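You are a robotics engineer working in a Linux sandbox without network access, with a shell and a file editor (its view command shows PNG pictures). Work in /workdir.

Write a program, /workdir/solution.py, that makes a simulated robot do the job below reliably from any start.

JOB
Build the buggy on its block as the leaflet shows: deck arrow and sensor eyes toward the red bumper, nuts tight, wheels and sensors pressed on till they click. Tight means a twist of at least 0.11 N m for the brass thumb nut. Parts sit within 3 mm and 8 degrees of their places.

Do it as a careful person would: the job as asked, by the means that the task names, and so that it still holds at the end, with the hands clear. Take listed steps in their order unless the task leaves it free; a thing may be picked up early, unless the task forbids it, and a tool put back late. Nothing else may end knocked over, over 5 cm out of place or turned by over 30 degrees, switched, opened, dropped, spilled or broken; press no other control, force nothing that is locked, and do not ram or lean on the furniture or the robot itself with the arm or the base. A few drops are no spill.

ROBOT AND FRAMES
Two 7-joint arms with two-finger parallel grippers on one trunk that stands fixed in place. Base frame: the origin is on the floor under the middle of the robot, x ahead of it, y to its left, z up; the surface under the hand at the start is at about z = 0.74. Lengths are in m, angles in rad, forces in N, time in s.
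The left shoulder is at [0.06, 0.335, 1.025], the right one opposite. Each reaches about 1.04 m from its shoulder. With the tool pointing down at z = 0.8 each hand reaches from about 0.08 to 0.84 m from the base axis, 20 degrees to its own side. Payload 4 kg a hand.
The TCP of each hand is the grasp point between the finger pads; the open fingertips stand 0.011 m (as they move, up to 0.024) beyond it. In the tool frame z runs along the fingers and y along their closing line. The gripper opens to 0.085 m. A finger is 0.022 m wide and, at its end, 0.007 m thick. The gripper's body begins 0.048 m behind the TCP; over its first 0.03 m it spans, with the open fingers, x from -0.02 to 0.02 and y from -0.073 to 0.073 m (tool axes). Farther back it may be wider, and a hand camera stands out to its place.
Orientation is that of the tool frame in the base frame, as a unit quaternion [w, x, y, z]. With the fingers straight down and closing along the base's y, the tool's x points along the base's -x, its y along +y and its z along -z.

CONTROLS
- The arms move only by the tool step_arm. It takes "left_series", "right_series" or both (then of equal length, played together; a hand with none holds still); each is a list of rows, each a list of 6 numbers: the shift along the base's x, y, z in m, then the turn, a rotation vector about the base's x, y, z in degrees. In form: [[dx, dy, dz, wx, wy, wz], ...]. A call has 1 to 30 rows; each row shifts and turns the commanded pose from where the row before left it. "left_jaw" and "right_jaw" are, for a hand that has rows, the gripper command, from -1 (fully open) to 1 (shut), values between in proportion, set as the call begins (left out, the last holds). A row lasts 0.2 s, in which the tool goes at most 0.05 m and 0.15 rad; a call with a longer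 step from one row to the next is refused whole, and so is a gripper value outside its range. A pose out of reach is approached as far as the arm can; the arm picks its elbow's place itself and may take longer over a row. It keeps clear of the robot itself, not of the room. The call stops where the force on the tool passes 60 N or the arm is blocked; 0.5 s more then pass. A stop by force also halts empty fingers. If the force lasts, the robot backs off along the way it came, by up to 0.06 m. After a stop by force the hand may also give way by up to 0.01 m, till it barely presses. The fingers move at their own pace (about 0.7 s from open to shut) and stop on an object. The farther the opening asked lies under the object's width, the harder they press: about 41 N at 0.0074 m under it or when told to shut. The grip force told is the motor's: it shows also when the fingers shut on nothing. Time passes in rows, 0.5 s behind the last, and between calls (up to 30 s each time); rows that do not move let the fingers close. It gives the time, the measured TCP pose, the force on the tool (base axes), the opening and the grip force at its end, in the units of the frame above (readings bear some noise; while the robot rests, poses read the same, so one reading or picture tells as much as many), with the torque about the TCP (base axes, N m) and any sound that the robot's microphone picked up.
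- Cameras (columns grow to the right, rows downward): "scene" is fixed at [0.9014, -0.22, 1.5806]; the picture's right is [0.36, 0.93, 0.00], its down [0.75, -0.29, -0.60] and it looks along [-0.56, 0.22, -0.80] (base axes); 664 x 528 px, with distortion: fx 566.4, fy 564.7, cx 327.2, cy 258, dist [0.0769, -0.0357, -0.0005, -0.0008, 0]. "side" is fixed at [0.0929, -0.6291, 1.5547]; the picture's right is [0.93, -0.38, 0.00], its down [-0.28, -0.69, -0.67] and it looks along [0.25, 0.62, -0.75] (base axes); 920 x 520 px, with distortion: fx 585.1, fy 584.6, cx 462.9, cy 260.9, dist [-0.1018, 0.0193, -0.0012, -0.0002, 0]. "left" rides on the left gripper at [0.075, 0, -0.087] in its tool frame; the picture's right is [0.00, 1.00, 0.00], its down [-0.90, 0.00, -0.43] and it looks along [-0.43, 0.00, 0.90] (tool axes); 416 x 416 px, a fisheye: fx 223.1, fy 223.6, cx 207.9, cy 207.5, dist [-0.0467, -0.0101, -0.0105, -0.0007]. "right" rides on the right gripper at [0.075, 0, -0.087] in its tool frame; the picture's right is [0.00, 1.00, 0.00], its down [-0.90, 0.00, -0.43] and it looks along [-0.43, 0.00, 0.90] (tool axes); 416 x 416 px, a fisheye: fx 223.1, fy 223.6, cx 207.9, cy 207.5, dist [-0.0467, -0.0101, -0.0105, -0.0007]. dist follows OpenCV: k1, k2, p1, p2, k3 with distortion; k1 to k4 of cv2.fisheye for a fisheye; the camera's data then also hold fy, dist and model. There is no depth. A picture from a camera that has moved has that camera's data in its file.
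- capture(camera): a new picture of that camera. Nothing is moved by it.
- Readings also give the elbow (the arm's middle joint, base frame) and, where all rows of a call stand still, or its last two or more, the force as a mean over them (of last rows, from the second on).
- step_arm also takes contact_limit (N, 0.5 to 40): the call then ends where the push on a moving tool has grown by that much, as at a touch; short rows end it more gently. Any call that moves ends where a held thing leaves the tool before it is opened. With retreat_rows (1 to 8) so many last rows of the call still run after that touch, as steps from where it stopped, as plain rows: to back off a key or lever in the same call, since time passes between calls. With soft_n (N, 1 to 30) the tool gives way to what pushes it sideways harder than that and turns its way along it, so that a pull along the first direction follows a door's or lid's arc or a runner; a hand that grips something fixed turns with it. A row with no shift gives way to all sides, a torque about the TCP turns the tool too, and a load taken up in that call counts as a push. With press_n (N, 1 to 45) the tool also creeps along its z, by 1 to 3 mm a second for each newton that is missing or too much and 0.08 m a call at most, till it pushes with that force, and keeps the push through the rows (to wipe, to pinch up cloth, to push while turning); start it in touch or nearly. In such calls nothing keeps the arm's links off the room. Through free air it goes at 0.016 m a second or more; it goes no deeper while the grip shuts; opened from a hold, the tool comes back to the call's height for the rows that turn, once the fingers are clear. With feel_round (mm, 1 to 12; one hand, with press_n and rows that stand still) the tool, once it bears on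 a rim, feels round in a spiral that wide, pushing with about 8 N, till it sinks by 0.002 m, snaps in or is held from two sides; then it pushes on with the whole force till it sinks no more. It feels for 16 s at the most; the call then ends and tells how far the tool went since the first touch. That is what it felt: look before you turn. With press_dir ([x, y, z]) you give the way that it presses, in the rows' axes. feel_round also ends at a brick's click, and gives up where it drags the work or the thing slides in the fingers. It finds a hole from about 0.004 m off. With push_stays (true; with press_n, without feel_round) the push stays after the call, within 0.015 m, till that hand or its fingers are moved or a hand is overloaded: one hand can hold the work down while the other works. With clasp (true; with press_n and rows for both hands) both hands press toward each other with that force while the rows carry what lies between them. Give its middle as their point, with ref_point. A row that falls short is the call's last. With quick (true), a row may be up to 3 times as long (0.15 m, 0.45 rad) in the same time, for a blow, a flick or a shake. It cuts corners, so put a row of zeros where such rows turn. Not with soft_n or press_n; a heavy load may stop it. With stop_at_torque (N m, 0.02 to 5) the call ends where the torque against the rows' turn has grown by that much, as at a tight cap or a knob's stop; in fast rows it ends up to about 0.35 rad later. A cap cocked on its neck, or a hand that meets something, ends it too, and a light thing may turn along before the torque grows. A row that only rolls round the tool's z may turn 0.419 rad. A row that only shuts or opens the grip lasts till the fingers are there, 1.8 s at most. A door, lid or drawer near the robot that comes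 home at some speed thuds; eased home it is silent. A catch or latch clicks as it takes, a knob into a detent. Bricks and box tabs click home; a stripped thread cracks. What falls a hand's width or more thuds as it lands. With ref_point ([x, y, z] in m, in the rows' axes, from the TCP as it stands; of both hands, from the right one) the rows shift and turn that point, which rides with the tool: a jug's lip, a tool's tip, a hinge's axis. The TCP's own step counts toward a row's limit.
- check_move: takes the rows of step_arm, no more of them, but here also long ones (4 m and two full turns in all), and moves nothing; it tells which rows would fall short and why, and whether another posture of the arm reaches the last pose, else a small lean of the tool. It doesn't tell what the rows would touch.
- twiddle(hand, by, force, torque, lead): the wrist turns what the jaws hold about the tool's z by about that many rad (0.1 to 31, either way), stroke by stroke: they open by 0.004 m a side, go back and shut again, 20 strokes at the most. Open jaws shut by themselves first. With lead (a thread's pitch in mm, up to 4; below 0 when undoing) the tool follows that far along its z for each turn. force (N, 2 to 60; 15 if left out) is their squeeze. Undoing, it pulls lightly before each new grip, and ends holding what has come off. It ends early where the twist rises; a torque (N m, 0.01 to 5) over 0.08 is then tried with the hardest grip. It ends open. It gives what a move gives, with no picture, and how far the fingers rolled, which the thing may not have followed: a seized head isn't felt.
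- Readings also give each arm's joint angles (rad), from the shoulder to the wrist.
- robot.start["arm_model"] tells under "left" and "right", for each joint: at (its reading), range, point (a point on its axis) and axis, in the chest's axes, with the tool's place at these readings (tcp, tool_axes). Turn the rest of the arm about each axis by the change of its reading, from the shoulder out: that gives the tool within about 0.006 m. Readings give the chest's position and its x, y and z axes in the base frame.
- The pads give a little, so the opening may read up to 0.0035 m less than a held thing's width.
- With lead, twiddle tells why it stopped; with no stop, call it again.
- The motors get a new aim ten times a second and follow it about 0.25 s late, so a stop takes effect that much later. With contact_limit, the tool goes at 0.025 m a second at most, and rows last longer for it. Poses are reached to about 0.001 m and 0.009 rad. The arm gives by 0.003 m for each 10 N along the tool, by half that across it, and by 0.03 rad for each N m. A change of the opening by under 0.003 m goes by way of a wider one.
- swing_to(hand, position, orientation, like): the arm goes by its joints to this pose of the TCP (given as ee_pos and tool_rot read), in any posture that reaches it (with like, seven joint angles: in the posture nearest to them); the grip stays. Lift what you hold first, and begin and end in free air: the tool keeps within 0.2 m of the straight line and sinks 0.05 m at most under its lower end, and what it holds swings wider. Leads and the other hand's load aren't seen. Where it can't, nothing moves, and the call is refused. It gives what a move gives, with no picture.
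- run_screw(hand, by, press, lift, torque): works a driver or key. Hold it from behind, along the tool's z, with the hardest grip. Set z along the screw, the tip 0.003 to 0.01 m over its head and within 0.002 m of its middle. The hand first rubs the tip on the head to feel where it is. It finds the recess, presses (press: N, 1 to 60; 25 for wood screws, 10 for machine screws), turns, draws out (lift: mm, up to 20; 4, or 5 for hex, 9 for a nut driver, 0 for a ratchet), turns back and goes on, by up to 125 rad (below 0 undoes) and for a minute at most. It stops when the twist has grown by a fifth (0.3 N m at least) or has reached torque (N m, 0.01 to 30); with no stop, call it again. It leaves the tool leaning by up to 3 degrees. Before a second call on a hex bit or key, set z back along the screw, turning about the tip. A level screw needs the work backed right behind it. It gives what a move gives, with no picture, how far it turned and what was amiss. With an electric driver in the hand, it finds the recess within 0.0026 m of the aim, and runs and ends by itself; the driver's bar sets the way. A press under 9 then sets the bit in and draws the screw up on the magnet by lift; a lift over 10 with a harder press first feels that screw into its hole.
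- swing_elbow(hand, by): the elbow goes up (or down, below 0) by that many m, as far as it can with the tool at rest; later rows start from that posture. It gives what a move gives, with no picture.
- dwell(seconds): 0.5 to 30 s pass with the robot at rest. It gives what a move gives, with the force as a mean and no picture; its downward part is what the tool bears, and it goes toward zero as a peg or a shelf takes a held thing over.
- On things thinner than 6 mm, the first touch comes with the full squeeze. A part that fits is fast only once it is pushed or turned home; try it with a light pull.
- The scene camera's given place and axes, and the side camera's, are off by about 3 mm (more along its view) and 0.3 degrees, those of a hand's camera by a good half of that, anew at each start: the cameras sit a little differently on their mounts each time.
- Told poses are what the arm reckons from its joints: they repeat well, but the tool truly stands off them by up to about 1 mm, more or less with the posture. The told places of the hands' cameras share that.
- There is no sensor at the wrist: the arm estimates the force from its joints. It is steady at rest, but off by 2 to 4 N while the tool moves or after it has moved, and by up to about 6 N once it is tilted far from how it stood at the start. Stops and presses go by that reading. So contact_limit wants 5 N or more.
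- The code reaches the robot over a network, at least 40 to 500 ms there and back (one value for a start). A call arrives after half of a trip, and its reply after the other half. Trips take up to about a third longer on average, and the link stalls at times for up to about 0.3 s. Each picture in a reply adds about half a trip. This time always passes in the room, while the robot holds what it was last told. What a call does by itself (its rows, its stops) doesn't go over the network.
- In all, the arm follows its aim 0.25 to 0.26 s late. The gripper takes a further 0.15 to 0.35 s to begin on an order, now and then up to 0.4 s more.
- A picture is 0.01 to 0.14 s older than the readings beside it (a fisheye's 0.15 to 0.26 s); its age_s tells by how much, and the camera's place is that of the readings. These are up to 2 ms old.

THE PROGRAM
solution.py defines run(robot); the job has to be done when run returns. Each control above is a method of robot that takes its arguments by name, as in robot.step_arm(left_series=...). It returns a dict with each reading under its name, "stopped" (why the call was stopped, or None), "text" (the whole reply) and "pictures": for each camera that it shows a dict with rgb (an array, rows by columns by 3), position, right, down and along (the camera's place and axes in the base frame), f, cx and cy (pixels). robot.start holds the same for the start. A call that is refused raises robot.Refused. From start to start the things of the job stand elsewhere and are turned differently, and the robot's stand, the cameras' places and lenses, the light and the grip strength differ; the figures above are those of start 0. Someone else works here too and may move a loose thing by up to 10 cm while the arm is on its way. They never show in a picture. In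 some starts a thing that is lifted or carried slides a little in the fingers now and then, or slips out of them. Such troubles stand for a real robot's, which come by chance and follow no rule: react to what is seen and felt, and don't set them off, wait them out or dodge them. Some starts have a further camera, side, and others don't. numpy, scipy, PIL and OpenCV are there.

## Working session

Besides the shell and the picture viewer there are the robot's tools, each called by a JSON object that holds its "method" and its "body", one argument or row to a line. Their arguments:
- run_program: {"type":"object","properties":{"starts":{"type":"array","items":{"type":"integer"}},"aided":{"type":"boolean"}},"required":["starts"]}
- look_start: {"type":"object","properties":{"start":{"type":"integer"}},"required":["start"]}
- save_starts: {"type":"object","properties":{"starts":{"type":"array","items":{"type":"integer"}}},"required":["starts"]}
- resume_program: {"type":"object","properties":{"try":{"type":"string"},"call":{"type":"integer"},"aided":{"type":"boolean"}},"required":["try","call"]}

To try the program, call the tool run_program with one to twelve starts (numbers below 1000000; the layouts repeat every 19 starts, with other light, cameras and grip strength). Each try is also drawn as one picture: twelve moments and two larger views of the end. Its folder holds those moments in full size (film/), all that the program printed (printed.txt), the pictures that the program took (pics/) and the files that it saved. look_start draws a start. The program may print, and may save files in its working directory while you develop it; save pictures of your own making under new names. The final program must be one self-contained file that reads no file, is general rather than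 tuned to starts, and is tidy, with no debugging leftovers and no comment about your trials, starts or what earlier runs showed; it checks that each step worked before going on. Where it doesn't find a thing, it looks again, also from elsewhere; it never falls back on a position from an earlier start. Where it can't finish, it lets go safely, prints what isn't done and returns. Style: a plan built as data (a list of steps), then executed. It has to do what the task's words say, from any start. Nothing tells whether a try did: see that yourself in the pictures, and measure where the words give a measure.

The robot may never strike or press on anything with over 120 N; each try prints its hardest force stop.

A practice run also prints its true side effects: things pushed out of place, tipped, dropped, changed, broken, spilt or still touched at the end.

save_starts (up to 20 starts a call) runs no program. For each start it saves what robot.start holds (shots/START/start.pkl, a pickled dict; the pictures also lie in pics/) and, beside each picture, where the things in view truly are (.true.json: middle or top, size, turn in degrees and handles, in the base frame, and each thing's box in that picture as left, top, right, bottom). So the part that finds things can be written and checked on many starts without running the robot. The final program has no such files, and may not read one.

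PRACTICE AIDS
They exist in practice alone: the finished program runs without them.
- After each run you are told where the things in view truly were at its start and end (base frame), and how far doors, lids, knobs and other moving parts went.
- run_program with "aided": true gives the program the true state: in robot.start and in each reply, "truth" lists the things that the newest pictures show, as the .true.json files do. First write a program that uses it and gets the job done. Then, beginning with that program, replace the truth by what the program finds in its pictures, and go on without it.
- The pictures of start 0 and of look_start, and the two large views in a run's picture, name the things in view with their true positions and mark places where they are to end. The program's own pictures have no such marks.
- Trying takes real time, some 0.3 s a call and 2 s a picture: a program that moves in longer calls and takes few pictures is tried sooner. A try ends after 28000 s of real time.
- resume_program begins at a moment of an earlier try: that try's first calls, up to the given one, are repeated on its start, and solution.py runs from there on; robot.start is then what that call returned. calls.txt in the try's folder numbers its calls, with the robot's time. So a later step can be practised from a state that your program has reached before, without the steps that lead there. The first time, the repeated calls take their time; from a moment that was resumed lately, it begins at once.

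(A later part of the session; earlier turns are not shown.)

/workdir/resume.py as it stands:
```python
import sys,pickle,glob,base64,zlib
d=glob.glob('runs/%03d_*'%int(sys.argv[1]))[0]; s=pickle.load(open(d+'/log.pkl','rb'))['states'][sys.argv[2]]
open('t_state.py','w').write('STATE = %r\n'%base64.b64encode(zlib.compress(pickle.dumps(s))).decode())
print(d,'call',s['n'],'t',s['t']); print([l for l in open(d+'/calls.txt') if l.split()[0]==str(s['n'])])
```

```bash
        path = np.vstack([carry(shifted(seat, -bench.way(step) * back * MM), kind.skin) for back in (0, step.depth + 16)])
        for _ in range(5):
            nuisances = [part for part in bench.loose if min(solid.gap(path).min() for solid in part.solids) < 3 * MM]
            transfer = None if nuisances else self.choose(step)
            if transfer:
                return transfer
            own = [part for part in bench.loose if part.kind is kind]
            places = np.array([seat[:3, 3]] + [part.middle for part in own])
            if not nuisances and any(kind.lies_flat(part.frame) for part in own):
                nuisances = [part for part in bench.loose if np.linalg.norm(places - part.middle, axis=1).min() < 0.08 and self.choose(step, part)]
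            if not (any(self.move_aside(part, part.frame[:3, :3]) for part in nuisances) or any(self.move_aside(part, seat[:3, :3]) for part in own)):
                break
        raise Trouble(f"no hand can bring a {kind.name} to its place")

    def take_aim(self, hand):
        """Looks at the buggy past the load, and at whether the load has slid in the fingers."""
        bench, kind, view = self.bench, hand.load.kind, self.look(hand)
        expected = hand.tool @ hand.load.frame
        if not bench.track([view.behind(placed(kind.solids, expected))]):
            raise Trouble("the buggy isn't where it was")
        views, axes = [view.behind(bench.solids())], hand.tool[:3, :3]
        stayed = fit(views, kind.solids, kind.colours, expected, (0.5, 0.3, 0.5, 0.3, 1, 0.3), 2, axes)
        start = slide(views, kind.solids, kind.colours, expected, 10, 1, (axes[:, 0], axes[:, 2]))[0]
        slid = max((fit(views, kind.solids, kind.colours, frame, (3, 0.3, 3, 0.3, 8, 0.3), 6, axes) for frame in (expected, start)),
                   key=lambda result: result.support)
        DEBUG("load", difference(inverse(hand.tool) @ kind.alike(slid.frame, expected), hand.load.frame), stayed.support, slid.support)
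        if slid.support > max(0.25, 1.3 * stayed.support) and not within(kind.alike(slid.frame, expected), expected, 1.5, 4):
            hand.load.frame = inverse(hand.tool) @ kind.alike(slid.frame, expected)

    def home(self, hand, step):
        """The pose of the tool that has its load in its seat."""
        return hand.load.kind.alike(self.bench.seat(step), hand.tool @ hand.load.frame) @ inverse(hand.load.frame)

    def insert(self, hand, step, is_in, pecks=PECKS):
        """Feels for the seat till is_in, given how many mm the part stops short of home, is content."""
        way, start = self.bench.way(step), hand.aim
        for offsets in (pecks[:1], pecks):
            self.take_aim(hand)
            home = self.home(hand, step)
            hand.move((shifted(home, -way * (step.depth + 7) * MM), 5 * MM))
            for offset in offsets:
                goal = shifted(home, swing(Z, way)[:, :2] @ offset)
                hand.move((shifted(goal, -way * (step.depth + 3) * MM), 5 * MM))
                hand.touch(shifted(goal, 2 * MM * way))
                if is_in((home[:3, 3] - hand.tool[:3, 3]) @ way / MM):
                    return
                hand.shift(-way * max(3 * MM, (hand.tool[:3, 3] - home[:3, 3]) @ way + (step.depth + 1) * MM), 5 * MM)
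            hand.move((start, SLOW), rest=2)
        raise Trouble(f"the {step.title} doesn't go into its place")

    @contextmanager
    def holding_down(self, worker, step):
        """The other hand presses the buggy onto its block for the while."""
        hand = self.other(worker)
        tool = plan_hold(self.bench, hand, worker, [self.home(worker, step), worker.aim])
        self.travel(hand, backed(tool, HOVER), 0)
        try:
            hand.move((shifted(tool, 2 * MM * Z), SLOW))
            if hand.touch(shifted(tool, -8 * MM * Z)) and hand.tool[2, 3] > tool[2, 3] + 1.5 * MM:
                hand.refused.append(tool)
                raise Trouble("the holding hand met something on the deck")
            hand.play([STILL] * 10, press_n=HOLDING_FORCE, press_dir=[0, 0, -1], push_stays=True)
            yield
        finally:
            hand.move((shifted(tool, 5 * MM * Z), 3 * MM), (backed(tool, HOVER), SLOW))
            self.park(hand)


# ---------------------------------------------------------------- the steps

TRIES = 8
HOLDING_FORCE = 35
CLICK_FORCES = (12, 20, 30)
PITCH, FREE_TURNS, STROKE = 0.7, 5.3, 240   # the studs' thread in mm, the turns that a nut runs freely, a stroke in degrees
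NUT_TORQUE = 0.18


class Builder(Handler):
    """Works through the plan, and goes back to a step that turns out not to be done."""

    def __init__(self, robot, plan):
        super().__init__(robot)
        self.refusal, self.plan, self.done = robot.Refused, plan, set()
        self.failures = Counter()
        self.lost_near = None

    @property
    def to_do(self):
        return [step for step in self.plan if step not in self.done]

    def missing(self, name):
        return sum(step.kind == name for step in self.to_do) - sum(part.kind.name == name for part in self.bench.loose)

    def build(self):
        while self.to_do and max(self.failures.values(), default=0) < TRIES:
            step = self.to_do[0]
            try:
                if self.failures[step] and self.bench:
                    self.recover()
                getattr(self, step.action)(step)
            except (Trouble, self.refusal) as trouble:
                print(f"{step.title}: {trouble}")
                self.failures[step] += 1
                if isinstance(trouble, Lost):
                    self.lost_near = trouble.point
            else:
                self.done.add(step)
                for hand in self.hands:
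                    hand.refused.clear()

    def recover(self):
        """Frees the hands, and makes sure of the buggy."""
        for hand in self.hands:
            if hand.load:
                self.set_down(hand, plan_set_down(self.bench, hand, self.origin))
        if not self.bench.track(self.look_at(self.bench.chassis[:3, 3], 1, 0.12)):
            raise Trouble("the buggy isn't to be seen")

    def stand_back(self):
        for hand in self.hands:
            try:
                if hand.load:
                    self.set_down(hand, plan_set_down(self.bench, hand, self.origin))
            except (Trouble, self.refusal):
                if hand.load:
                    hand.touch(shifted(hand.aim, -0.3 * Z), 5 * MM)
                    self.let_go(hand)
            self.park(hand)

    def find(self, name):
        """Sees to it that a part of a kind is known: it looks round where one got lost, then all over the bench."""
        def none():
            return not any(part.kind.name == name for part in self.bench.loose)

        if self.lost_near is not None:
            point, self.lost_near = np.r_[self.lost_near[:2], self.bench.mat[2, 3]], None
            self.collect(self.look_at(point, 3, 0.15), self.missing)
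        if none():
            self.collect([view for hand in self.hands for view in self.survey(hand)], self.missing)
        if none():
            raise Trouble(f"no {name} is to be seen")

    def fetch(self, step):
        """Brings a part to just before its seat, and gives the hand that holds it."""
        self.find(step.kind)
        transfer = self.make_ready(step)
        if step.kind == "deck":     # it will hide the buggy from the hand that carries it
            self.bench.track(self.look_at(self.bench.chassis[:3, 3], 2, 0.09, [transfer.hand]))
        self.pick(transfer)
        self.travel(transfer.hand, shifted(transfer.place, -self.bench.way(step) * (step.depth + 14) * MM), rest=2)
        return transfer.hand

    def is_seated(self, step, views=()):
        """Whether a step's part is in its seat; if the views don't show that, closer ones decide."""
        bench, part = self.bench, Part(KINDS[step.kind], step.seat)
        bench.mounted.setdefault(step, part)
        frame = bench.in_place(step, views) if views and bench.track(views) else None
        if frame is None:
            views = self.look_at(bench.seat(step)[:3, 3], 3)
            frame = bench.in_place(step, views) if bench.track(views) else None
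        if frame is None:
            del bench.mounted[step]
            self.done -= {other for other in self.plan if step in (other, other.on)}
        elif step.kind in ("motor", "deck"):
            bench.mounted[step].frame = pose((*frame[:2, 3], step.seat[2, 3]), step.seat[:3, :3])
        return frame is not None

    def confirm(self, step, views=()):
        if not self.is_seated(step, views):
            raise Lost(f"the {step.title} isn't in its place", self.bench.seat(step)[:3, 3])

    def landed_in_seat(self, step):
        """Whether a part that got lost near its seat is in it."""
        near = self.lost_near is not None and np.linalg.norm(self.lost_near - self.bench.seat(step)[:3, 3]) < 0.06
        return near and self.is_seated(step)

    # the actions of the plan

    def prepare(self, _):
        self.bench = None
        self.collect(self.find_bench(), self.missing)
        if any(self.missing(name) for name in KINDS):
            self.collect([view for hand in self.hands for view in self.survey(hand)], self.missing)

    def lay(self, step):
        if not self.landed_in_seat(step):
            hand = self.fetch(step)
            self.insert(hand, step, lambda short: short < max(2.5, step.depth / 3))
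            self.let_go(hand)
            self.confirm(step, [self.look(hand)])

    def screw_on(self, step):
        """Sets a nut on its stud and spins it down, with a light grip, to just short of the deck."""
        hand = self.fetch(step)
        self.insert(hand, step, lambda short: step.depth - 3 < short < step.depth + 2, PECKS[:1])
        width, place, turned = hand.opening, shifted(self.home(hand, step), step.depth * MM * Z), 0
        stroke = STROKE / 2 + hand.posture(hand.aim)[2]
        while turned < 360 * FREE_TURNS:
            stroke = min(max(stroke, 20), 360 * FREE_TURNS - turned + 1)
            seated = not hand.roll(stroke, stop_at_torque=NUT_TORQUE)
            turned += stroke
            if seated or turned >= 360 * FREE_TURNS:
                break
            hand.load, stroke = None, STROKE
            hand.set_opening(width + 7 * MM)
            hand.roll(-stroke)
            hand.move((pose(place[:3, 3] - Z * MM * PITCH * (turned / 360 + 1), hand.aim[:3, :3]), SLOW))
            hand.set_opening(width - 2 * MM)
            if hand.opening < width - 1.6 * MM:
                break
        self.let_go(hand)
        self.confirm(step, [self.look(hand)])

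    def tighten(self, step):
        def over_nut(rotation):
            return pose(self.bench.seat(step.on)[:3, 3] + Z * (fingertip(16 * MM) - 2 * MM), rotation)

        hand, tool = easiest(self.hands, [over_nut(tool_rotation(yaw)) for yaw in range(0, 360, 30)])
        if distance(hand.aim, backed(tool, HOVER)) > 8 * MM:
            self.park(self.other(hand))
            self.travel(hand, backed(tool, HOVER), 24 * MM, rest=2)
            self.bench.track([self.look(hand)])
        tool, tight = over_nut(tool_rotation(yaw_and_lean(hand.aim[:3, :3])[0])), False
        hand.move((backed(tool, 20 * MM), SLOW))
        for _ in range(0 if hand.touch(tool, 4 * MM, 8) else 4):
            reply = hand.call("twiddle", hand=hand.name, by=15, force=15, torque=NUT_TORQUE, lead=PITCH)
            hand.aim, tight = hand.tool, "rose to the torque" in str(reply["stopped"])
            if reply["stopped"]:
                break
        hand.move((backed(hand.aim, HOVER), SLOW), rest=2)
        self.confirm(step.on, [self.look(hand)])
        if not tight:
            raise Trouble("the twist didn't rise as far as it should")

    def click(self, step):
        hand = self.fetch(step)
        way = self.bench.way(step)

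        def press_home(short):
            for force in CLICK_FORCES if short < step.depth - 2.5 else ():
                if not hand.clicked:
                    hand.touch(shifted(hand.aim, way * (max(short, 0) + 2 + force / 3) * MM), MM, force)
            return hand.clicked

        with self.holding_down(hand, step) if step.kind == "wheel" else nullcontext():
            hand.clicked = False
            self.insert(hand, step, press_home)
            self.let_go(hand)
            view = self.look(hand)
        self.confirm(step, [view])

    def centre(self, _):
        """Slides the buggy back to the middle of its block, by the deck's post."""
        bench, deck = self.bench, KINDS["deck"]
        middle = bench.mat @ BLOCK
        if not within(bench.chassis, middle, 1.5, 1):
            hand, tool = easiest(self.hands, [bench.seat(LAY_DECK) @ grip.tool for grip in deck.grips if abs(grip.tool[1, 1] * grip.tool[2, 2]) > 0.99])
            grip = inverse(bench.chassis) @ tool
            self.park(self.other(hand))
            self.travel(hand, backed(tool, HOVER), 38 * MM, rest=2)
            bench.track([self.look(hand)])
            hand.move((backed(bench.chassis @ grip, 30 * MM), SLOW))
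            if not hand.touch(bench.chassis @ grip, 4 * MM, 8):
                hand.set_opening(0)
                hand.move((middle @ grip, MM), rest=2, contact_limit=15)
                bench.chassis = middle
            self.let_go(hand)
            if not (bench.track([self.look(hand)]) and within(bench.chassis, middle, 2, 1.5)):
                raise Trouble("the buggy still stands askew")

    def check(self, step):
        views = self.look_at(self.bench.chassis[:3, 3], 3, 0.1)
        for earlier in step.covers:
            self.confirm(earlier, views)


def run(robot):
    builder = Builder(robot, PLAN)
    try:
        builder.build()
    finally:
        builder.stand_back()
        print("Not done: " + ", ".join(step.title for step in builder.to_do) if builder.to_do else "The buggy is built.")


EOF
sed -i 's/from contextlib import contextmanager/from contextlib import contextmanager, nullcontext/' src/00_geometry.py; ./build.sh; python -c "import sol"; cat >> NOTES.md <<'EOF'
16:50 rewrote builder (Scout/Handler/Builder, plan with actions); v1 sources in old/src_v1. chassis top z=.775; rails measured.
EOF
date
```

```text
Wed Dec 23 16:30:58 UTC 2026
```

```bash
cd /workdir && ls && cat build.sh && wc -l src/*.py t_*.py dev.py resume.py && cat src/00_geometry.py
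```

```text
b1.pkl
b1.py
b2.py
bench2.pkl
bench4.pkl
bench5.pkl
build.sh
bundle.py
c1.py
c2.py
c3.py
c4.py
c5.py
c6.py
c7.py
c8.py
c9.py
cal.pkl
d1.py
d2.py
d3.py
dev.py
e1.py
e10.py
e11.py
e12.py
e13.py
e14.py
e15.py
e2.py
e3.py
e4.py
e5.py
e6.py
e7.py
e8.py
e9.py
ex2.py
ex_base.py
lib0.py
mat5.pkl
old
pics
resume.py
runs
shots
sol.py
solution.py
src
start0
t_dev.py
t_main.py
t_state.py
t_survey.py
v
#!/bin/bash
# build.sh [extra dev files...]
cd /workdir; cat src/*.py > sol.py; cat sol.py "$@" > solution.py
   232 src/00_geometry.py
   194 src/10_models.py
   255 src/20_vision.py
   193 src/30_hand.py
   263 src/40_bench.py
    42 src/45_steps.py
   188 src/50_planning.py
   484 src/60_builder.py
    87 t_dev.py
    66 t_main.py
     1 t_state.py
    47 t_survey.py
    79 dev.py
     4 resume.py
  2135 total
"""Builds the robot buggy on its block, in the order of its leaflet.

Every part is a small model of boxes and cylinders. The hand cameras find a part by its colour, then fit the
model's edges to the picture. The same models serve to plan grips that touch nothing else.
Lengths are in metres; the models are written in millimetres. Poses are 4 x 4 matrices.
"""
import re
from collections import Counter
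from contextlib import contextmanager, nullcontext
from copy import copy
from dataclasses import dataclass, field
from functools import cached_property, lru_cache

import cv2
import numpy as np
from scipy.optimize import least_squares
from scipy.spatial.transform import Rotation

MM = 0.001
X, Y, Z = np.eye(3)


# ---------------------------------------------------------------- geometry

def ramp(value, low, high):
    return np.clip((value - low) / (high - low), 0, 1)


def wrapped(degrees):
    return (degrees + 180) % 360 - 180


def turn(axis, degrees):
    return Rotation.from_rotvec(np.radians(degrees) * np.asarray(axis, float)).as_matrix()


def pose(position=(0, 0, 0), rotation=np.eye(3)):
    result = np.eye(4)
    result[:3, :3], result[:3, 3] = rotation, position
    return result


def pose_mm(x, y, z, rotation=np.eye(3)):
    return pose(np.array([x, y, z]) * MM, rotation)


def inverse(frame):
    return pose(-frame[:3, :3].T @ frame[:3, 3], frame[:3, :3].T)


def carry(frame, points):
    return np.asarray(points) @ frame[:3, :3].T + frame[:3, 3]


def shifted(frame, by):
    return pose(frame[:3, 3] + by, frame[:3, :3])


def backed(tool, by):
    """The tool drawn back along its fingers."""
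    return shifted(tool, -by * tool[:3, 2])


def unit(vectors):
    return vectors / (np.linalg.norm(vectors, axis=-1, keepdims=True) + 1e-12)


def rotvec(rotation):
    return Rotation.from_matrix(rotation).as_rotvec()


def swing(start, end):
    """The least rotation that takes one direction to another."""
    axis = np.cross(start, end)
    if np.linalg.norm(axis) < 1e-9:
        axis = np.cross(start, X if abs(start[0]) < 0.9 else Y)
    return turn(unit(axis), angle_between(start, end))


def angle_between(a, b):
    return np.degrees(np.arctan2(np.linalg.norm(np.cross(a, b)), np.dot(a, b)))


def nudged(frame, step):
    """The frame shifted by step[:3] and turned about its own origin by step[3:], in the outer axes."""
    return pose(frame[:3, 3] + step[:3], Rotation.from_rotvec(step[3:]).as_matrix() @ frame[:3, :3])


def difference(frame, reference):
    """The step that nudges the reference onto the frame."""
    return np.r_[frame[:3, 3] - reference[:3, 3], rotvec(frame[:3, :3] @ reference[:3, :3].T)]


def distance(a, b):
    return np.linalg.norm(a[:3, 3] - b[:3, 3])


def within(frame, reference, millimetres, degrees):
    off = difference(frame, reference)
    return np.linalg.norm(off[:3]) < millimetres * MM and np.degrees(np.linalg.norm(off[3:])) < degrees


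def yaw_of(rotation):
    return np.degrees(np.arctan2(rotation[1, 0], rotation[0, 0]))


@lru_cache(maxsize=None)
def surface(half, is_round, spacing):
    ticks = [np.linspace(-h, h, int(2 * h / spacing) + 2) for h in half]
    points = np.stack(np.meshgrid(*ticks, indexing="ij"), -1).reshape(-1, 3)
    points = points[(np.abs(points) > np.array(half) - 1e-9).any(1)]
    if is_round:
        points[:, :2] = unit(points[:, :2]) * np.abs(points[:, :2]).max(1, keepdims=True)
    return points


@dataclass(eq=False)
class Solid:
    """A box, or a cylinder along its own z. Vague solids hide and obstruct, but their edges aren't fitted."""
    frame: np.ndarray
    half: np.ndarray
    is_round: bool
    colour: str = ""
    vague: bool = False

    def moved(self, frame):
        return Solid(frame @ self.frame, self.half, self.is_round, self.colour, self.vague)

    def grown(self, margin):
        return Solid(self.frame, self.half + margin, self.is_round, self.colour, self.vague)

    def hit(self, eye, rays):
        """How far each ray from the eye goes till it meets the solid (inf for never), and which face it meets."""
        start = (eye - self.frame[:3, 3]) @ self.frame[:3, :3]
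        rays = rays @ self.frame[:3, :3] + 1e-12
        a, b = (-self.half - start) / rays, (self.half - start) / rays
        near, far = np.minimum(a, b), np.maximum(a, b)
        if self.is_round:
            square = (rays[:, :2] ** 2).sum(1)
            middle = -(rays[:, :2] @ start[:2]) / square
            reach = middle ** 2 - (start[:2] @ start[:2] - self.half[0] ** 2) / square
            root = np.sqrt(np.abs(reach)) * np.sign(reach)
            near[:, :2], far[:, :2] = (middle - root)[:, None], (middle + root)[:, None]
        entry = near.max(1)
        return np.where((entry < far.min(1)) & (entry > 0), entry, np.inf), near.argmax(1)

    def gap(self, points):
        """Each point's distance from the solid, below zero inside."""
        local = np.abs((points - self.frame[:3, 3]) @ self.frame[:3, :3])
        if self.is_round:
            over = np.stack([np.hypot(local[:, 0], local[:, 1]), local[:, 2]], 1) - self.half[1:]
        else:
            over = local - self.half
        return np.linalg.norm(np.maximum(over, 0), axis=1) + np.minimum(over.max(1), 0)

    def corners(self):
        if self.is_round:
            angles = np.linspace(0, 2 * np.pi, 24, endpoint=False)
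            section = np.stack([np.cos(angles), np.sin(angles)], 1)
        else:
            section = np.array([[1, 1], [1, -1], [-1, -1], [-1, 1]])
        return carry(self.frame, np.array([(*s, end) for end in (-1, 1) for s in section]) * self.half)

    def skin(self, spacing):
        """Points all over the surface."""
        return carry(self.frame, surface(tuple(self.half), self.is_round, spacing))

    def edges(self, eye, spacing):
        """Points on the edges, and on a cylinder's outline as the eye sees it, with their tangents."""
        points, tangents = [], []

        def line(middle, axis):
            length = self.half[axis] - min(3 * MM, 0.2 * self.half[axis])
            if length > 0.5 * MM:
                along = np.linspace(-length, length, int(2 * length / spacing) + 2)
                points.append(middle + along[:, None] * np.eye(3)[axis])
                tangents.append(np.tile(np.eye(3)[axis], (len(along), 1)))

        if self.is_round:
            radius = self.half[0]
            angles = np.linspace(0, 2 * np.pi, max(12, int(2 * np.pi * radius / spacing)), endpoint=False)
            ring = np.stack([np.cos(angles), np.sin(angles), 0 * angles], 1)
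            for end in (-1, 1):
                points.append(ring * radius + end * self.half[2] * Z)
                tangents.append(np.cross(Z, ring))
            local = (eye - self.frame[:3, 3]) @ self.frame[:3, :3]
            off_axis = np.hypot(*local[:2])
            if off_axis > radius:
                for side in (-1, 1):
                    at = np.arctan2(local[1], local[0]) + side * np.arccos(radius / off_axis)
                    line(radius * np.array([np.cos(at), np.sin(at), 0]), 2)
        else:
            for axis in range(3):
                for signs in ((1, 1), (1, -1), (-1, 1), (-1, -1)):
                    line(np.insert(signs, axis, 0) * self.half, axis)
        return carry(self.frame, np.vstack(points)), np.vstack(tangents) @ self.frame[:3, :3].T


def box(x, y, z, colour="", vague=False):
    """A box from its three ranges in millimetres."""
    ranges = np.array([x, y, z], float) * MM
    return Solid(pose(ranges.mean(1)), np.abs(ranges[:, 1] - ranges[:, 0]) / 2, False, colour, vague)


def rod(diameter, span, colour="", at=(0, 0, 0), axis=Z, vague=False):
    """A cylinder that covers a span along an axis through a point, in millimetres."""
    middle = (np.array(at) + np.mean(span) * axis) * MM
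    half = np.array([diameter, diameter, abs(span[1] - span[0])]) * MM / 2
    return Solid(pose(middle, swing(Z, axis)), half, True, colour, vague)


def placed(solids, frame):
    return [solid.moved(frame) for solid in solids]


def corners(solids):
    return np.vstack([solid.corners() for solid in solids])


def first_hit(solids, eye, rays):
    """For each ray the distance to the nearest solid, its index (-1 for none) and its face."""
    depth, index, face = np.full(len(rays), np.inf), np.full(len(rays), -1), np.zeros(len(rays), int)
    for i, solid in enumerate(solids):
        way, radius = solid.frame[:3, 3] - eye, np.linalg.norm(solid.half)
        aimed = np.flatnonzero((rays @ way) ** 2 > way @ way - radius ** 2)
        if len(aimed):
            entry, side = solid.hit(eye, rays[aimed])
            nearer = entry < depth[aimed]
            depth[aimed[nearer]], index[aimed[nearer]], face[aimed[nearer]] = entry[nearer], i, side[nearer]
    return depth, index, face
```

```bash
cd /workdir && cat src/10_models.py src/20_vision.py
```

```text
# ---------------------------------------------------------------- the kit, in its own frames

SIDES = (1, -1)
STUDS = [(86 * a, 36 * b) for a in SIDES for b in SIDES]

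# Chassis and deck: x toward the red bumper, z up, the origin in the middle of the plate's top.
CHASSIS = [
    box((-95.4, 95.4), (-52.6, 52.6), (-4, 0), "blue"),
    box((95.4, 100.2), (-29.2, 29.2), (-4, 6), "red"),
    *[box((-38, 38), (19.1 * b, 22.1 * b), (0, 6.1), "black") for b in SIDES],
    *[box((34.8 * a, 38 * a), (-22.1, 22.1), (0, 6.1), "black") for a in SIDES],
    *[box((-76.5, 76.5), (y * b, (y + 2.9) * b), (0, 6.1), "black") for y in (27.7, 50.45) for b in SIDES],
    *[box(x, (27.7 * b, 53.35 * b), (0, 6.1), "black")
      for x in ((-76.5, -73.6), (-7.3, 7.3), (73.6, 76.5)) for b in SIDES],
    *[rod(4, (0, 31.5), "steel", (x, y, 0), vague=True) for x, y in STUDS],
]
DECK = [
    box((-96, 96), (-50, 50), (-4, 0), "orange"),
    box((-30.9, -5.1), (-12.9, 12.9), (0, 26), "black"),
    box((12, 60), (-22, 22), (2.5, 4.1), "green"),
    box((76.5, 80.1), (-5.55, 5.55), (0, 7.8), "black"),
    rod(12.2, (26, 26.02), "bore", (-18, 0, 0)),
    *[rod(5.2, (0, 0.02), "bore", (x, y, 0)) for x, y in STUDS],
]
# Battery: its three boxes leave out the bevels; x points away from its black end.
BATTERY = [
    box((-34, 34), (-15.3, 15.3), (-6.3, 6.3), "purple"),
    box((-30.8, 30.8), (-18.5, 18.5), (-6.3, 6.3), "purple"),
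    box((-30.8, 30.8), (-15.3, 15.3), (-9.5, 9.5), "purple"),
    box((-34.02, -34), (-15.3, 15.3), (-6.3, 6.3), "black"),
    box((-20.2, 20.2), (-11.15, 11.15), (9.5, 9.52), "white"),
]
# Motor: x toward the gear end, the shaft along y.
MOTOR = [
    box((-4, 31.7), (-9.35, 9.35), (-9.8, 9.8), "yellow"),
    box((-2.8, 30.5), (-9.35, 9.35), (-11, 11), "yellow"),
    box((-14.5, -4), (-9, 9), (-10, 10), "yellow", vague=True),
    box((-32.5, -14.5), (-7.5, 7.5), (-10, 10), "steel", vague=True),
    rod(5, (9.35, 23.3), "white", (21.1, 0, 0), Y),
]
SPACER = [rod(12, (-11.5, 11.5), "white"), rod(4.8, (-11.52, 11.52), "bore")]
NUT = [rod(15.5, (-5, 5), "brass"), rod(5.8, (-5.02, 5.02), "bore")]
# Wheel: z out of the hub's socket.
WHEEL = [rod(59.7, (-9.7, 9.7), "black"), rod(45, (-9.72, 9.72), "steel"), rod(11.3, (9.7, 14), "white")]
# Scanner and sonar: the origin where they come to rest on their sockets; the sonar's eyes look along x.
SCANNER = [
    rod(44, (0, 13), "black"), rod(42, (13, 28), "black"),
    rod(24.5, (28, 28.3), "red"), rod(11.5, (-9, 0), "black"),
]
SONAR = [
    box((-0.8, 0.8), (-22.4, 22.4), (2.5, 22.7), "navy"),
    *[rod(16, (0.8, 12), "steel", (0, 13 * b, 12.7), X) for b in SIDES],
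    box((-1.25, 1.25), (-5, 5), (0, 2.5), "black", vague=True),
    box((-0.3, 0.3), (-4.2, 4.2), (-6.5, 0), "steel", vague=True),
]

# The mat has its origin in the middle of its top; the leaflet, in the middle of its lower edge.
MAT = [box((-340, 340), (-170, 170), (-8, 0), "green")]
BLOCK = pose_mm(0, 40, 27)
RAILS = [box((x, x + 10), (-49, 39), (0, 14), "wood") for x in (171, 281)]
HOLDERS = [
    box((-92, 92), (-7, 87), (0, 23), "wood"),
    *RAILS,
    box((265, 286.5), (-122, -104), (0, 15.5), "pink"),
    box((280, 287), (-129, -96.5), (15, 20), "pink"),
    rod(27, (0, 13), "wood", (-181, -112, 0)),
    *[rod(5, (0, 9), "wood", (x, -112, 0)) for x in (-112.5, -67.5, -22.5, 22.5)],
    *[box((x + 18 * a, x + 26 * a), (105, 127), (0, 8), "wood") for x in (-281, -186, 184, 279) for a in SIDES],
    box((-329, -236), (-165, -148), (0, 0.1), "white"),
]
LEAFLET = placed([box((0, 297), (-210, 210), (-4, 0), "white")], pose_mm(0, 0, 6, turn(Y, -60)))
LEAFLET_STAND = [box((20, 190), (-210, 210), (0, 8), "white")]

DOWN = np.diag([-1.0, 1.0, -1.0])
FULL_OPENING = 0.085


def fingertip(opening):
    """How far beyond the TCP the fingers end; their linkage carries them forward as they shut."""
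    return np.interp(opening, np.array([0, 21, 38, 50, 60, 70, 85]) * MM,
                     np.array([23.7, 23.7, 22.4, 20.6, 18.6, 16, 10.8]) * MM)


def gripper(opening):
    """The hand in the tool frame; the two pads come first."""
    w, tip = opening / 2 / MM, fingertip(opening) / MM
    fingers = [((-11, 11), (w, w + 7.3), (tip - 38, tip)),
               ((-9, 9), (w + 7, w + 13.5), (tip - 42, tip - 5.5)),
               ((-19.5, 19.5), (w, w + 16), (tip - 56, tip - 38)),
               ((-14, 14), (w + 14, w + 31), (tip - 64, tip - 42)),
               ((-14, 14), (w + 10, 64 + w / 4), (-92, tip - 62))]
    return [box(x, (y[0] * side, y[1] * side), z) for x, y, z in fingers for side in SIDES] + [
        box((-20, 20), (-40, 40), (-80, -48)),
        rod(86, (-160, -72)),
        box((45, 98), (-18, 18), (-122, -82)),
        box((-48, 85), (-48, 48), (-330, -150))]


@dataclass(eq=False)
class Grip:
    tool: np.ndarray    # the tool's pose in the part's frame
    width: float
    cost: float


def pinches(point, closing, width, reaches, cost=0.0, tilts=range(0, 360, 15)):
    """Grips at a point of a part from all round a closing line, in millimetres.

    Each reach tells how far the fingertips pass the point, how far off their middle it lies, and what that costs.
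    """
    result = []
    for line in (closing, -closing):
        upright = np.stack([np.cross(line, -Z), line, -Z], 1)
        for tilt in tilts:
            axes = upright @ turn(Y, tilt)
            for depth, aside, extra in reaches:
                for side in {aside, -aside}:
                    tcp = np.array(point) * MM + axes @ [side * MM, 0, depth * MM - fingertip(width * MM)]
                    result.append(Grip(pose(tcp, axes), width * MM, cost + extra))
    return result


@dataclass(eq=False)
class Kind:
    name: str
    solids: list
    colours: tuple      # those that tell it from what lies around; it is sought by the first
    turns: list         # the rotations that leave it the same
    rests: list         # the ways in which it can lie, the usual ones first
    grips: list
    usual: int = 1      # how many of the rests are usual
    mark: Solid = None  # a black spot, which alone tells the part from itself flipped
    flip: np.ndarray = None

    @property
    def is_round(self):
        return len(self.turns) > 2

    def alike(self, frame, reference):
        """Of the frames that give the part the same place and looks, the one turned least from the reference."""
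        if not self.is_round:
            return max((frame @ pose(rotation=spin) for spin in self.turns), key=lambda f: np.vdot(f[:3, :3], reference[:3, :3]))
        axis = max((frame[:3, :3] @ spin[:, 2] for spin in self.turns), key=lambda a: a @ reference[:3, 2])
        return pose(frame[:3, 3], swing(reference[:3, 2], axis) @ reference[:3, :3])

    def slant(self, rotation, other):
        """By how many degrees the part has to tip to get from one rotation to the other."""
        if self.is_round:
            return min(abs(angle_between(rotation[2], Z) - angle_between(other[2], spin[2])) for spin in self.turns[::len(ROUND)])
        return angle_between(rotation[2], other[2])

    def lies_flat(self, frame):
        return min(self.slant(frame[:3, :3], rest) for rest in self.rests) < 4

    @cached_property
    def skin(self):
        return np.vstack([solid.skin(max(1.5 * MM, self.size / 15)) for solid in self.solids])

    @cached_property
    def size(self):
        return np.linalg.norm(corners(self.solids) - self.middle, axis=1).max()

    @cached_property
    def middle(self):
        points = corners(self.solids)
        return (points.min(0) + points.max(0)) / 2


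SAME = [np.eye(3)]
ROUND = [turn(Z, angle) for angle in range(0, 360, 15)]
ROUND_AND_OVER = ROUND + [spin @ turn(Y, 180) for spin in ROUND]

KINDS = {kind.name: kind for kind in (
    Kind("battery", BATTERY, ("purple", "white", "black"), SAME, [turn(X, a) for a in (0, 180, 90, -90)],
         pinches((0, 0, 0), Y, 37, [(0, 0, 0), (0, 12, 1.5), (-3, 0, 1.5)])
         + pinches((0, 0, 0), X, 68, [(0, 0, 1), (-3, 0, 2)]), mark=BATTERY[3], flip=pose(rotation=turn(Z, 180))),
    Kind("motor", MOTOR, ("yellow", "white"), SAME, [turn(X, a) for a in (0, 180, 90)],
         pinches((4, 0, 0), Y, 18.8, [(1, 0, 0), (-3.5, 0, 1)]) + pinches((12, 0, 0), Y, 18.8, [(-4.5, 0, 2)]), usual=2),
    Kind("spacer", SPACER, ("white",), ROUND_AND_OVER, [np.eye(3), turn(Y, 90)],
         pinches((0, 0, 6), Y, 12, [(8, 0, 0), (8, 4, 0.3), (3.5, 0, 1), (3.5, 4, 1.2), (3.5, 7.5, 2)])),
    Kind("deck", DECK, ("orange",), SAME, SAME,
         [grip for line in (X, Y) for grip in pinches((-18, 0, 12), line, 26, [(7, 0, 0)], tilts=(0, -15, 15))]),
    Kind("nut", NUT, ("brass",), ROUND_AND_OVER, [np.eye(3), turn(Y, 90)],
         pinches((0, 0, 0), Y, 16, [(2.5, 0, 0), (1, 0, 1.5), (2.5, 5, 1.5), (2.5, 8, 3)])),
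    Kind("wheel", WHEEL, ("steel", "black", "white"), ROUND, [turn(Y, 90), np.eye(3), turn(Y, 172)],
         pinches((0, 0, 0), Y, 60, [(12, 0, 0), (12, 4, 0.5), (6, 0, 1), (6, 6, 2)])),
    Kind("scanner", SCANNER, ("red", "black"), ROUND, [np.eye(3), turn(Y, 90), turn(Y, 180), turn(Y, 30)],
         pinches((0, 0, 10), Y, 44, [(7, 0, 0), (7, 5, 1), (3, 0, 1.5)])),
    Kind("sonar", SONAR, ("navy", "steel"), SAME, [turn(Y, 90), turn(Y, -90)],
         pinches((2, 0, 13), Y, 45, [(7, 0, 0), (7, 4, 0.5), (4, 0, 1), (4, 5, 1.5), (1, 7, 3)]), usual=2,
         mark=SONAR[3], flip=pose_mm(0, 0, 25.2, turn(X, 180))),
)}


# ---------------------------------------------------------------- seeing

NEUTRAL = ("black", "steel", "white")
MAT_RGB = np.array([100, 125, 110])
# Hue and its tolerance in degrees, and the depth of tint that is too little and enough, from log(r/g) and log(g/b).
HUES = {"red": (-8, 16, 0.2, 0.35), "orange": (40, 12, 0.2, 0.33), "wood": (62, 12, 0.1, 0.15),
        "yellow": (84, 12, 0.22, 0.4), "brass": (96, 29, 0.27, 0.36), "glare": (100, 17, 0.07, 0.12),
        "green": (157, 14, 0.1, 0.17), "blue": (-140, 20, 0.12, 0.22), "navy": (-120, 20, 0.14, 0.25),
        "purple": (-57, 14, 0.14, 0.25)}


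def colour_match(rgb, colour):
    """How much each pixel looks like a colour of the kit, from 0 to 1."""
    r, g, b = np.log(rgb + 6).transpose(2, 0, 1)
    tint, light = (r - g - 0.02) + 1j * (g - b - 0.02), np.maximum(np.maximum(r, g), b)
    neutral = ramp(np.abs(tint), 0.155, 0.09)

    def tinted(name):
        hue, tolerance, little, enough = HUES[name]
        off = np.abs(wrapped(np.degrees(np.angle(tint)) - hue))
        return ramp(off, tolerance + 7, tolerance) * ramp(np.abs(tint), little, enough) * ramp(light, 3, 3.5)

    if colour == "bore":
        return ramp(cv2.morphologyEx(light, cv2.MORPH_BLACKHAT, np.ones((17, 17))), 0.1, 0.35)
    if colour in NEUTRAL:
        return neutral * {"white": ramp(light, 4.2, 4.8), "black": ramp(light, 5.2, 4.8), "steel": 1}[colour]
    if colour == "brass":
        return np.maximum(tinted("brass"), tinted("glare") * ramp(light, 5.05, 5.2))
    return tinted(colour)


class View:
    """A hand camera's picture, the camera's pose, and the solids that hide part of what it shows."""

    def __init__(self, picture, mount=np.eye(4), hiders=()):
        axes = np.stack([picture["right"], picture["down"], picture["along"]], 1)
        self.told = pose(picture["position"], Rotation.from_matrix(axes).as_matrix())
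        self.frame = self.told @ mount
        self.focal = np.array([picture["f"], picture["fy"]])
        self.centre = np.array([picture["cx"], picture["cy"]])
        self.lens = np.asarray(picture["dist"], float)[:4]
        self.rgb = np.asarray(picture["rgb"], np.float32)
        self.hiders = list(hiders)
        self.balance = np.ones(3, np.float32)
        self.maps = {}

    @property
    def eye(self):
        return self.frame[:3, 3]

    def project(self, points):
        local = (points - self.eye) @ self.frame[:3, :3]
        radius = np.hypot(local[..., 0], local[..., 1]) + 1e-12
        angle = np.minimum(np.arctan2(radius, local[..., 2]), 1.3)
        bent = angle * np.polyval([*self.lens[::-1], 1], angle ** 2)
        return self.centre + self.focal * local[..., :2] * (bent / radius)[..., None]

    def rays(self, pixels):
        flat = ((np.asarray(pixels, float) - self.centre) / self.focal).reshape(-1, 1, 2)
        flat = cv2.fisheye.undistortPoints(flat, np.eye(3), self.lens).reshape(-1, 2)
        return unit(np.c_[flat, np.ones(len(flat))]) @ self.frame[:3, :3].T

    def on_level(self, pixels, height):
        rays = self.rays(pixels)
        return self.eye + rays * ((height - self.eye[2]) / np.minimum(rays[:, 2], -0.05))[:, None]

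    def behind(self, solids):
        """The same view, with more that hides."""
        result = copy(self)
        result.hiders = self.hiders + list(solids)
        return result

    def shows(self, points):
        """Which of these points lie in the picture with nothing known in front of them."""
        pixels = self.project(points)
        inside = (np.abs(pixels - self.centre) < 0.97 * self.centre).all(1)
        inside &= np.linalg.norm((pixels - self.centre) / self.focal, axis=1) < 0.97
        depth = first_hit(self.hiders, self.eye, unit(points - self.eye))[0]
        return inside & (depth > np.linalg.norm(points - self.eye, axis=1) - 0.5 * MM)

    def likeness(self, colours):
        """How much each pixel looks like a colour, or like one of several."""
        if colours not in self.maps:
            self.maps[colours] = (
                np.max([self.likeness(colour) for colour in colours], axis=0) if isinstance(colours, tuple)
                else colour_match(cv2.GaussianBlur(self.rgb, (0, 0), 0.6) * self.balance, colours).astype(np.float32))
        return self.maps[colours]

    def mat_balance(self):
        """The gains that give the green mat its known colour in this picture."""
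        r, g, b = np.log(cv2.GaussianBlur(self.rgb, (0, 0), 1.5) + 6).transpose(2, 0, 1)
        mat = (2 * g - r - b > 0.2) & (g > r + 0.03) & (g > b - 0.02) & (g > 3.7)
        return (MAT_RGB / np.median(self.rgb[mat], 0)).astype(np.float32) if mat.sum() > 3000 else None


def sample(image, pixels):
    pixels = pixels.astype(np.float32)
    return cv2.remap(image, pixels[..., 0], pixels[..., 1], cv2.INTER_LINEAR, borderMode=cv2.BORDER_REPLICATE)


def visible_edges(view, solids, frame, colour, spacing=2.5):
    """Points on the model's edges that the view should show, some pixels apart, in the model's frame.

    With them come their tangents, and whether the model's key colour begins (1) or ends (-1) across each.
    """
    eye = carry(inverse(frame), view.eye)
    pixel = np.linalg.norm(eye) / view.focal[0]
    found = [solid.edges(eye, spacing * pixel) for solid in solids if not solid.vague]
    points, tangents = (np.vstack(part) for part in zip(*found))
    rays = unit(points - eye)
    clear = first_hit(solids, eye, rays)[0] > np.linalg.norm(points - eye, axis=1) - 0.3 * MM
    clear &= np.linalg.norm(np.cross(rays, tangents), axis=1) > 0.25
    points, tangents, rays = points[clear], tangents[clear], rays[clear]
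    across = unit(np.cross(rays, tangents))
    colours = np.array([solid.colour for solid in solids] + ["nothing"])
    sides, keep = [], np.ones(len(points), bool)
    for side in (-1, 1):
        _, near, face = first_hit(solids, eye, unit(rays + side * across * 0.2 / view.focal[0]))
        _, farther, _ = first_hit(solids, eye, unit(rays + side * across * 1.5 / view.focal[0]))
        keep &= (colours[near] == colours[farther]) & view.shows(carry(frame, points + side * across * 3 * pixel))
        sides.append((colours[near], np.where(near < 0, 0, face)))
    (before, face_before), (after, face_after) = sides
    keep &= (before != after) | (face_before != face_after)
    change = np.isin(after, colour).astype(int) - np.isin(before, colour)
    change[(before == "bore") | (after == "bore")] = 0
    return points[keep], tangents[keep], across[keep], change[keep], (before == after)[keep]


def find_edges(view, frame, edges, colour, reach):
    """Searches across each model edge: its pixel, the way across, how far off the real edge is, and how clear."""
    points, tangents, across, change, crease = edges
    pixels = view.project(carry(frame, points))
    along = unit(view.project(carry(frame, points + 1e-4 * tangents)) - pixels)
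    normals = along[:, ::-1] * [1, -1]
    normals *= np.sign(((view.project(carry(frame, points + 1e-4 * across)) - pixels) * normals).sum(1))[:, None]
    offsets = np.arange(-np.ceil(reach) - 2, np.ceil(reach) + 2.1, 0.5)
    lines = pixels[:, None] + offsets[:, None] * normals[:, None]
    profile = sum(sample(view.rgb, lines + k * along[:, None]) for k in (-0.8, 0, 0.8)) / 3
    key = sample(view.likeness(colour), lines)
    slope = np.linalg.norm(profile[:, 5:-1] + profile[:, 4:-2] - profile[:, 2:-4] - profile[:, 1:-5], axis=2)
    contrast = slope / (profile[:, 3:-3].sum(2) + 60)
    agreement = np.where(change[:, None] == 0, 0.6, 0.3 + 1.2 * change[:, None] * (key[:, 6:] - key[:, :-6]))
    strength = ramp(contrast, 0.05, 0.35) * np.clip(agreement, 0.02, 1) * np.where(crease, 0.5, 1)[:, None]
    peak = (slope[:, 1:-1] >= slope[:, :-2]) & (slope[:, 1:-1] > slope[:, 2:])
    offsets = offsets[4:-4]
    merit = peak * strength[:, 1:-1] * np.exp(-(offsets / reach) ** 2)
    row, best = np.arange(len(points)), merit.argmax(1)
    left, middle, right = (slope[row, best + k] for k in range(3))
    fraction = np.clip(0.25 * (left - right) / np.minimum(left - 2 * middle + right, -1e-6), -0.25, 0.25)
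    return pixels, normals, offsets[best] + fraction, strength[row, best + 1] * peak[row, best]


@dataclass
class Fit:
    frame: np.ndarray
    support: float      # the share of the expected edges that the pictures bear out
    count: int


def scales(spread):
    return np.r_[np.array(spread[:3]) * MM, np.radians(spread[3:])]


def fit(views, solids, colour, start, spread, reach=6, axes=np.eye(3)):
    """Fits a model's pose to the views. Spread tells how far it may shift along, and turn about, the axes."""
    frame, basis = start, np.kron(np.eye(2), axes) * scales(spread)
    state, support, count = np.zeros(6), 0.0, 0
    for width in [w for w in (16, 11, 8, 6, 4, 3, 2) if w <= reach] + [1.5, 1.2]:
        seen = [(view, visible_edges(view, solids, frame, colour)) for view in views]
        seen = [(view, edges) for view, edges in seen if len(edges[0])]
        count = sum(len(edges[0]) for _, edges in seen)
        if count < 8:
            return Fit(frame, 0.0, count)
        worth = sum((np.where(edges[3] == 0, 0.6, 1) * np.where(edges[4], 0.5, 1)).sum() for _, edges in seen)
        for _ in range(2):
            rows, trials = [], [nudged(frame, 0.01 * step) for step in basis.T]
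            for view, edges in seen:
                pixels, normals, miss, weight = find_edges(view, frame, edges, colour, width)
                moved = view.project(np.array([carry(trial, edges[0]) for trial in trials]))
                rows.append((((moved - pixels) * normals).sum(2).T / 0.01, miss, weight))
            slopes, misses, weights = (np.concatenate(part) for part in zip(*rows))
            step = np.zeros(6)
            for scale in np.array([0.8, 0.5, 0.35, 0.3]) * width:
                trust = weights / (1 + ((misses - slopes @ step) / scale) ** 2) / max(0.5, 0.3 * width) ** 2
                step = np.linalg.solve(slopes.T * trust @ slopes + np.eye(6), slopes.T * trust @ misses - state)
            state += step
            frame = nudged(start, basis @ state)
            support = (weights * np.exp(-((misses - slopes @ step) / 0.9) ** 2)).sum() / worth
    return Fit(frame, support, count)


def fit_mount(views, frames):
    """How the camera truly sits on the hand, from where views turned different ways each saw the same thing."""
    def split(state):
        return (nudged(frames[0], state[:6] * scales((10, 10, 10, 0.3, 0.3, 5))),
                nudged(np.eye(4), state[6:] * scales((1.5, 1.5, 2.5, 0.2, 0.2, 0.2))))

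    def misfit(state):
        thing, mount = split(state)
        errors = [difference(view.told @ mount @ inverse(view.frame) @ frame, thing) for view, frame in zip(views, frames)]
        return np.r_[np.ravel(errors / scales((0.3, 0.3, 0.4, 0.3, 0.3, 0.1))), state]

    return split(least_squares(misfit, np.zeros(12), loss="soft_l1", f_scale=2).x)


def slide(views, solids, colour, start, reach, step, plane=(X, Y)):
    """Slides a model over a plane to where its key colour's borders suit the views best: the pose and the merit."""
    ticks = np.arange(-(reach // step), reach // step + 1) * step * MM
    shifts = np.stack(np.meshgrid(ticks, ticks), -1).reshape(-1, 1, 2) @ np.array(plane)
    merit, count = np.zeros(len(shifts)), 0
    for view in views:
        points, _, across, change, _ = visible_edges(view, solids, start, colour, spacing=4)
        width = max(0.7 * step * MM, 1.5 * np.linalg.norm(start[:3, 3] - view.eye) / view.focal[0])
        points, across = points[change != 0], (across * change[:, None] * width)[change != 0]
        if len(points):
            inside, outside = (sample(view.likeness(colour), view.project(carry(start, points + side * across) + shifts))
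                               for side in SIDES)
            merit, count = merit + (inside - outside).sum(1), count + len(points)
    return shifted(start, shifts[merit.argmax(), 0]), merit.max() / max(count, 1)


def cover(views, solids, colours, frame):
    """How well the colours suit the model: those within its outline are its own, and those just outside aren't."""
    inside, outside, solids = {colour: [] for colour in (*colours, "bore")}, [], placed(solids, frame)
    for view in views:
        outline = view.project(corners(solids))
        step = max(0.7, np.ptp(outline, axis=0).max() / 50)
        ticks = [np.arange(low, high, step) for low, high in zip(outline.min(0) - 6 * step, outline.max(0) + 6 * step)]
        pixels = np.stack(np.meshgrid(*ticks), -1)
        rays = view.rays(pixels)
        depth, index, _ = first_hit(solids, view.eye, rays)
        depth[index < 0] = np.linalg.norm(frame[:3, 3] - view.eye) + 0.05
        clear = view.shows(view.eye + rays * depth[:, None]).reshape(pixels.shape[:2])
        index = index.reshape(pixels.shape[:2])
        for i, solid in enumerate(solids):
            if solid.colour in inside:
                inside[solid.colour].extend(sample(view.likeness(solid.colour), pixels)[clear & (index == i)])
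        away = cv2.distanceTransform((index < 0).astype(np.uint8), cv2.DIST_L2, 3)
        outside.extend(sample(view.likeness(colours), pixels)[clear & (away * step > 1.5) & (away < 5.5)])
    bores = inside.pop("bore")
    shares = [sum(matches) / max(len(matches), 10) for matches in inside.values()]
    suits = np.average(shares, weights=[len(matches) ** 0.5 + 1e-6 for matches in inside.values()])
    return (suits - sum(outside) / max(len(outside), 10)) * (0.5 + 0.5 * (sum(bores) + 7) / (len(bores) + 10))


def blackness(views, solids, mark, frame):
    """How much the views speak for a model's black mark being there (above zero) or against it."""
    total, spots = 0.0, carry(frame, mark.skin(1.2 * MM))
    for view in views:
        shown = spots[view.behind(placed(solids, frame)).shows(spots)]
        if len(shown):
            total += (sample(view.likeness("black"), view.project(shown)[None]) - 0.3).sum()
    return total
```

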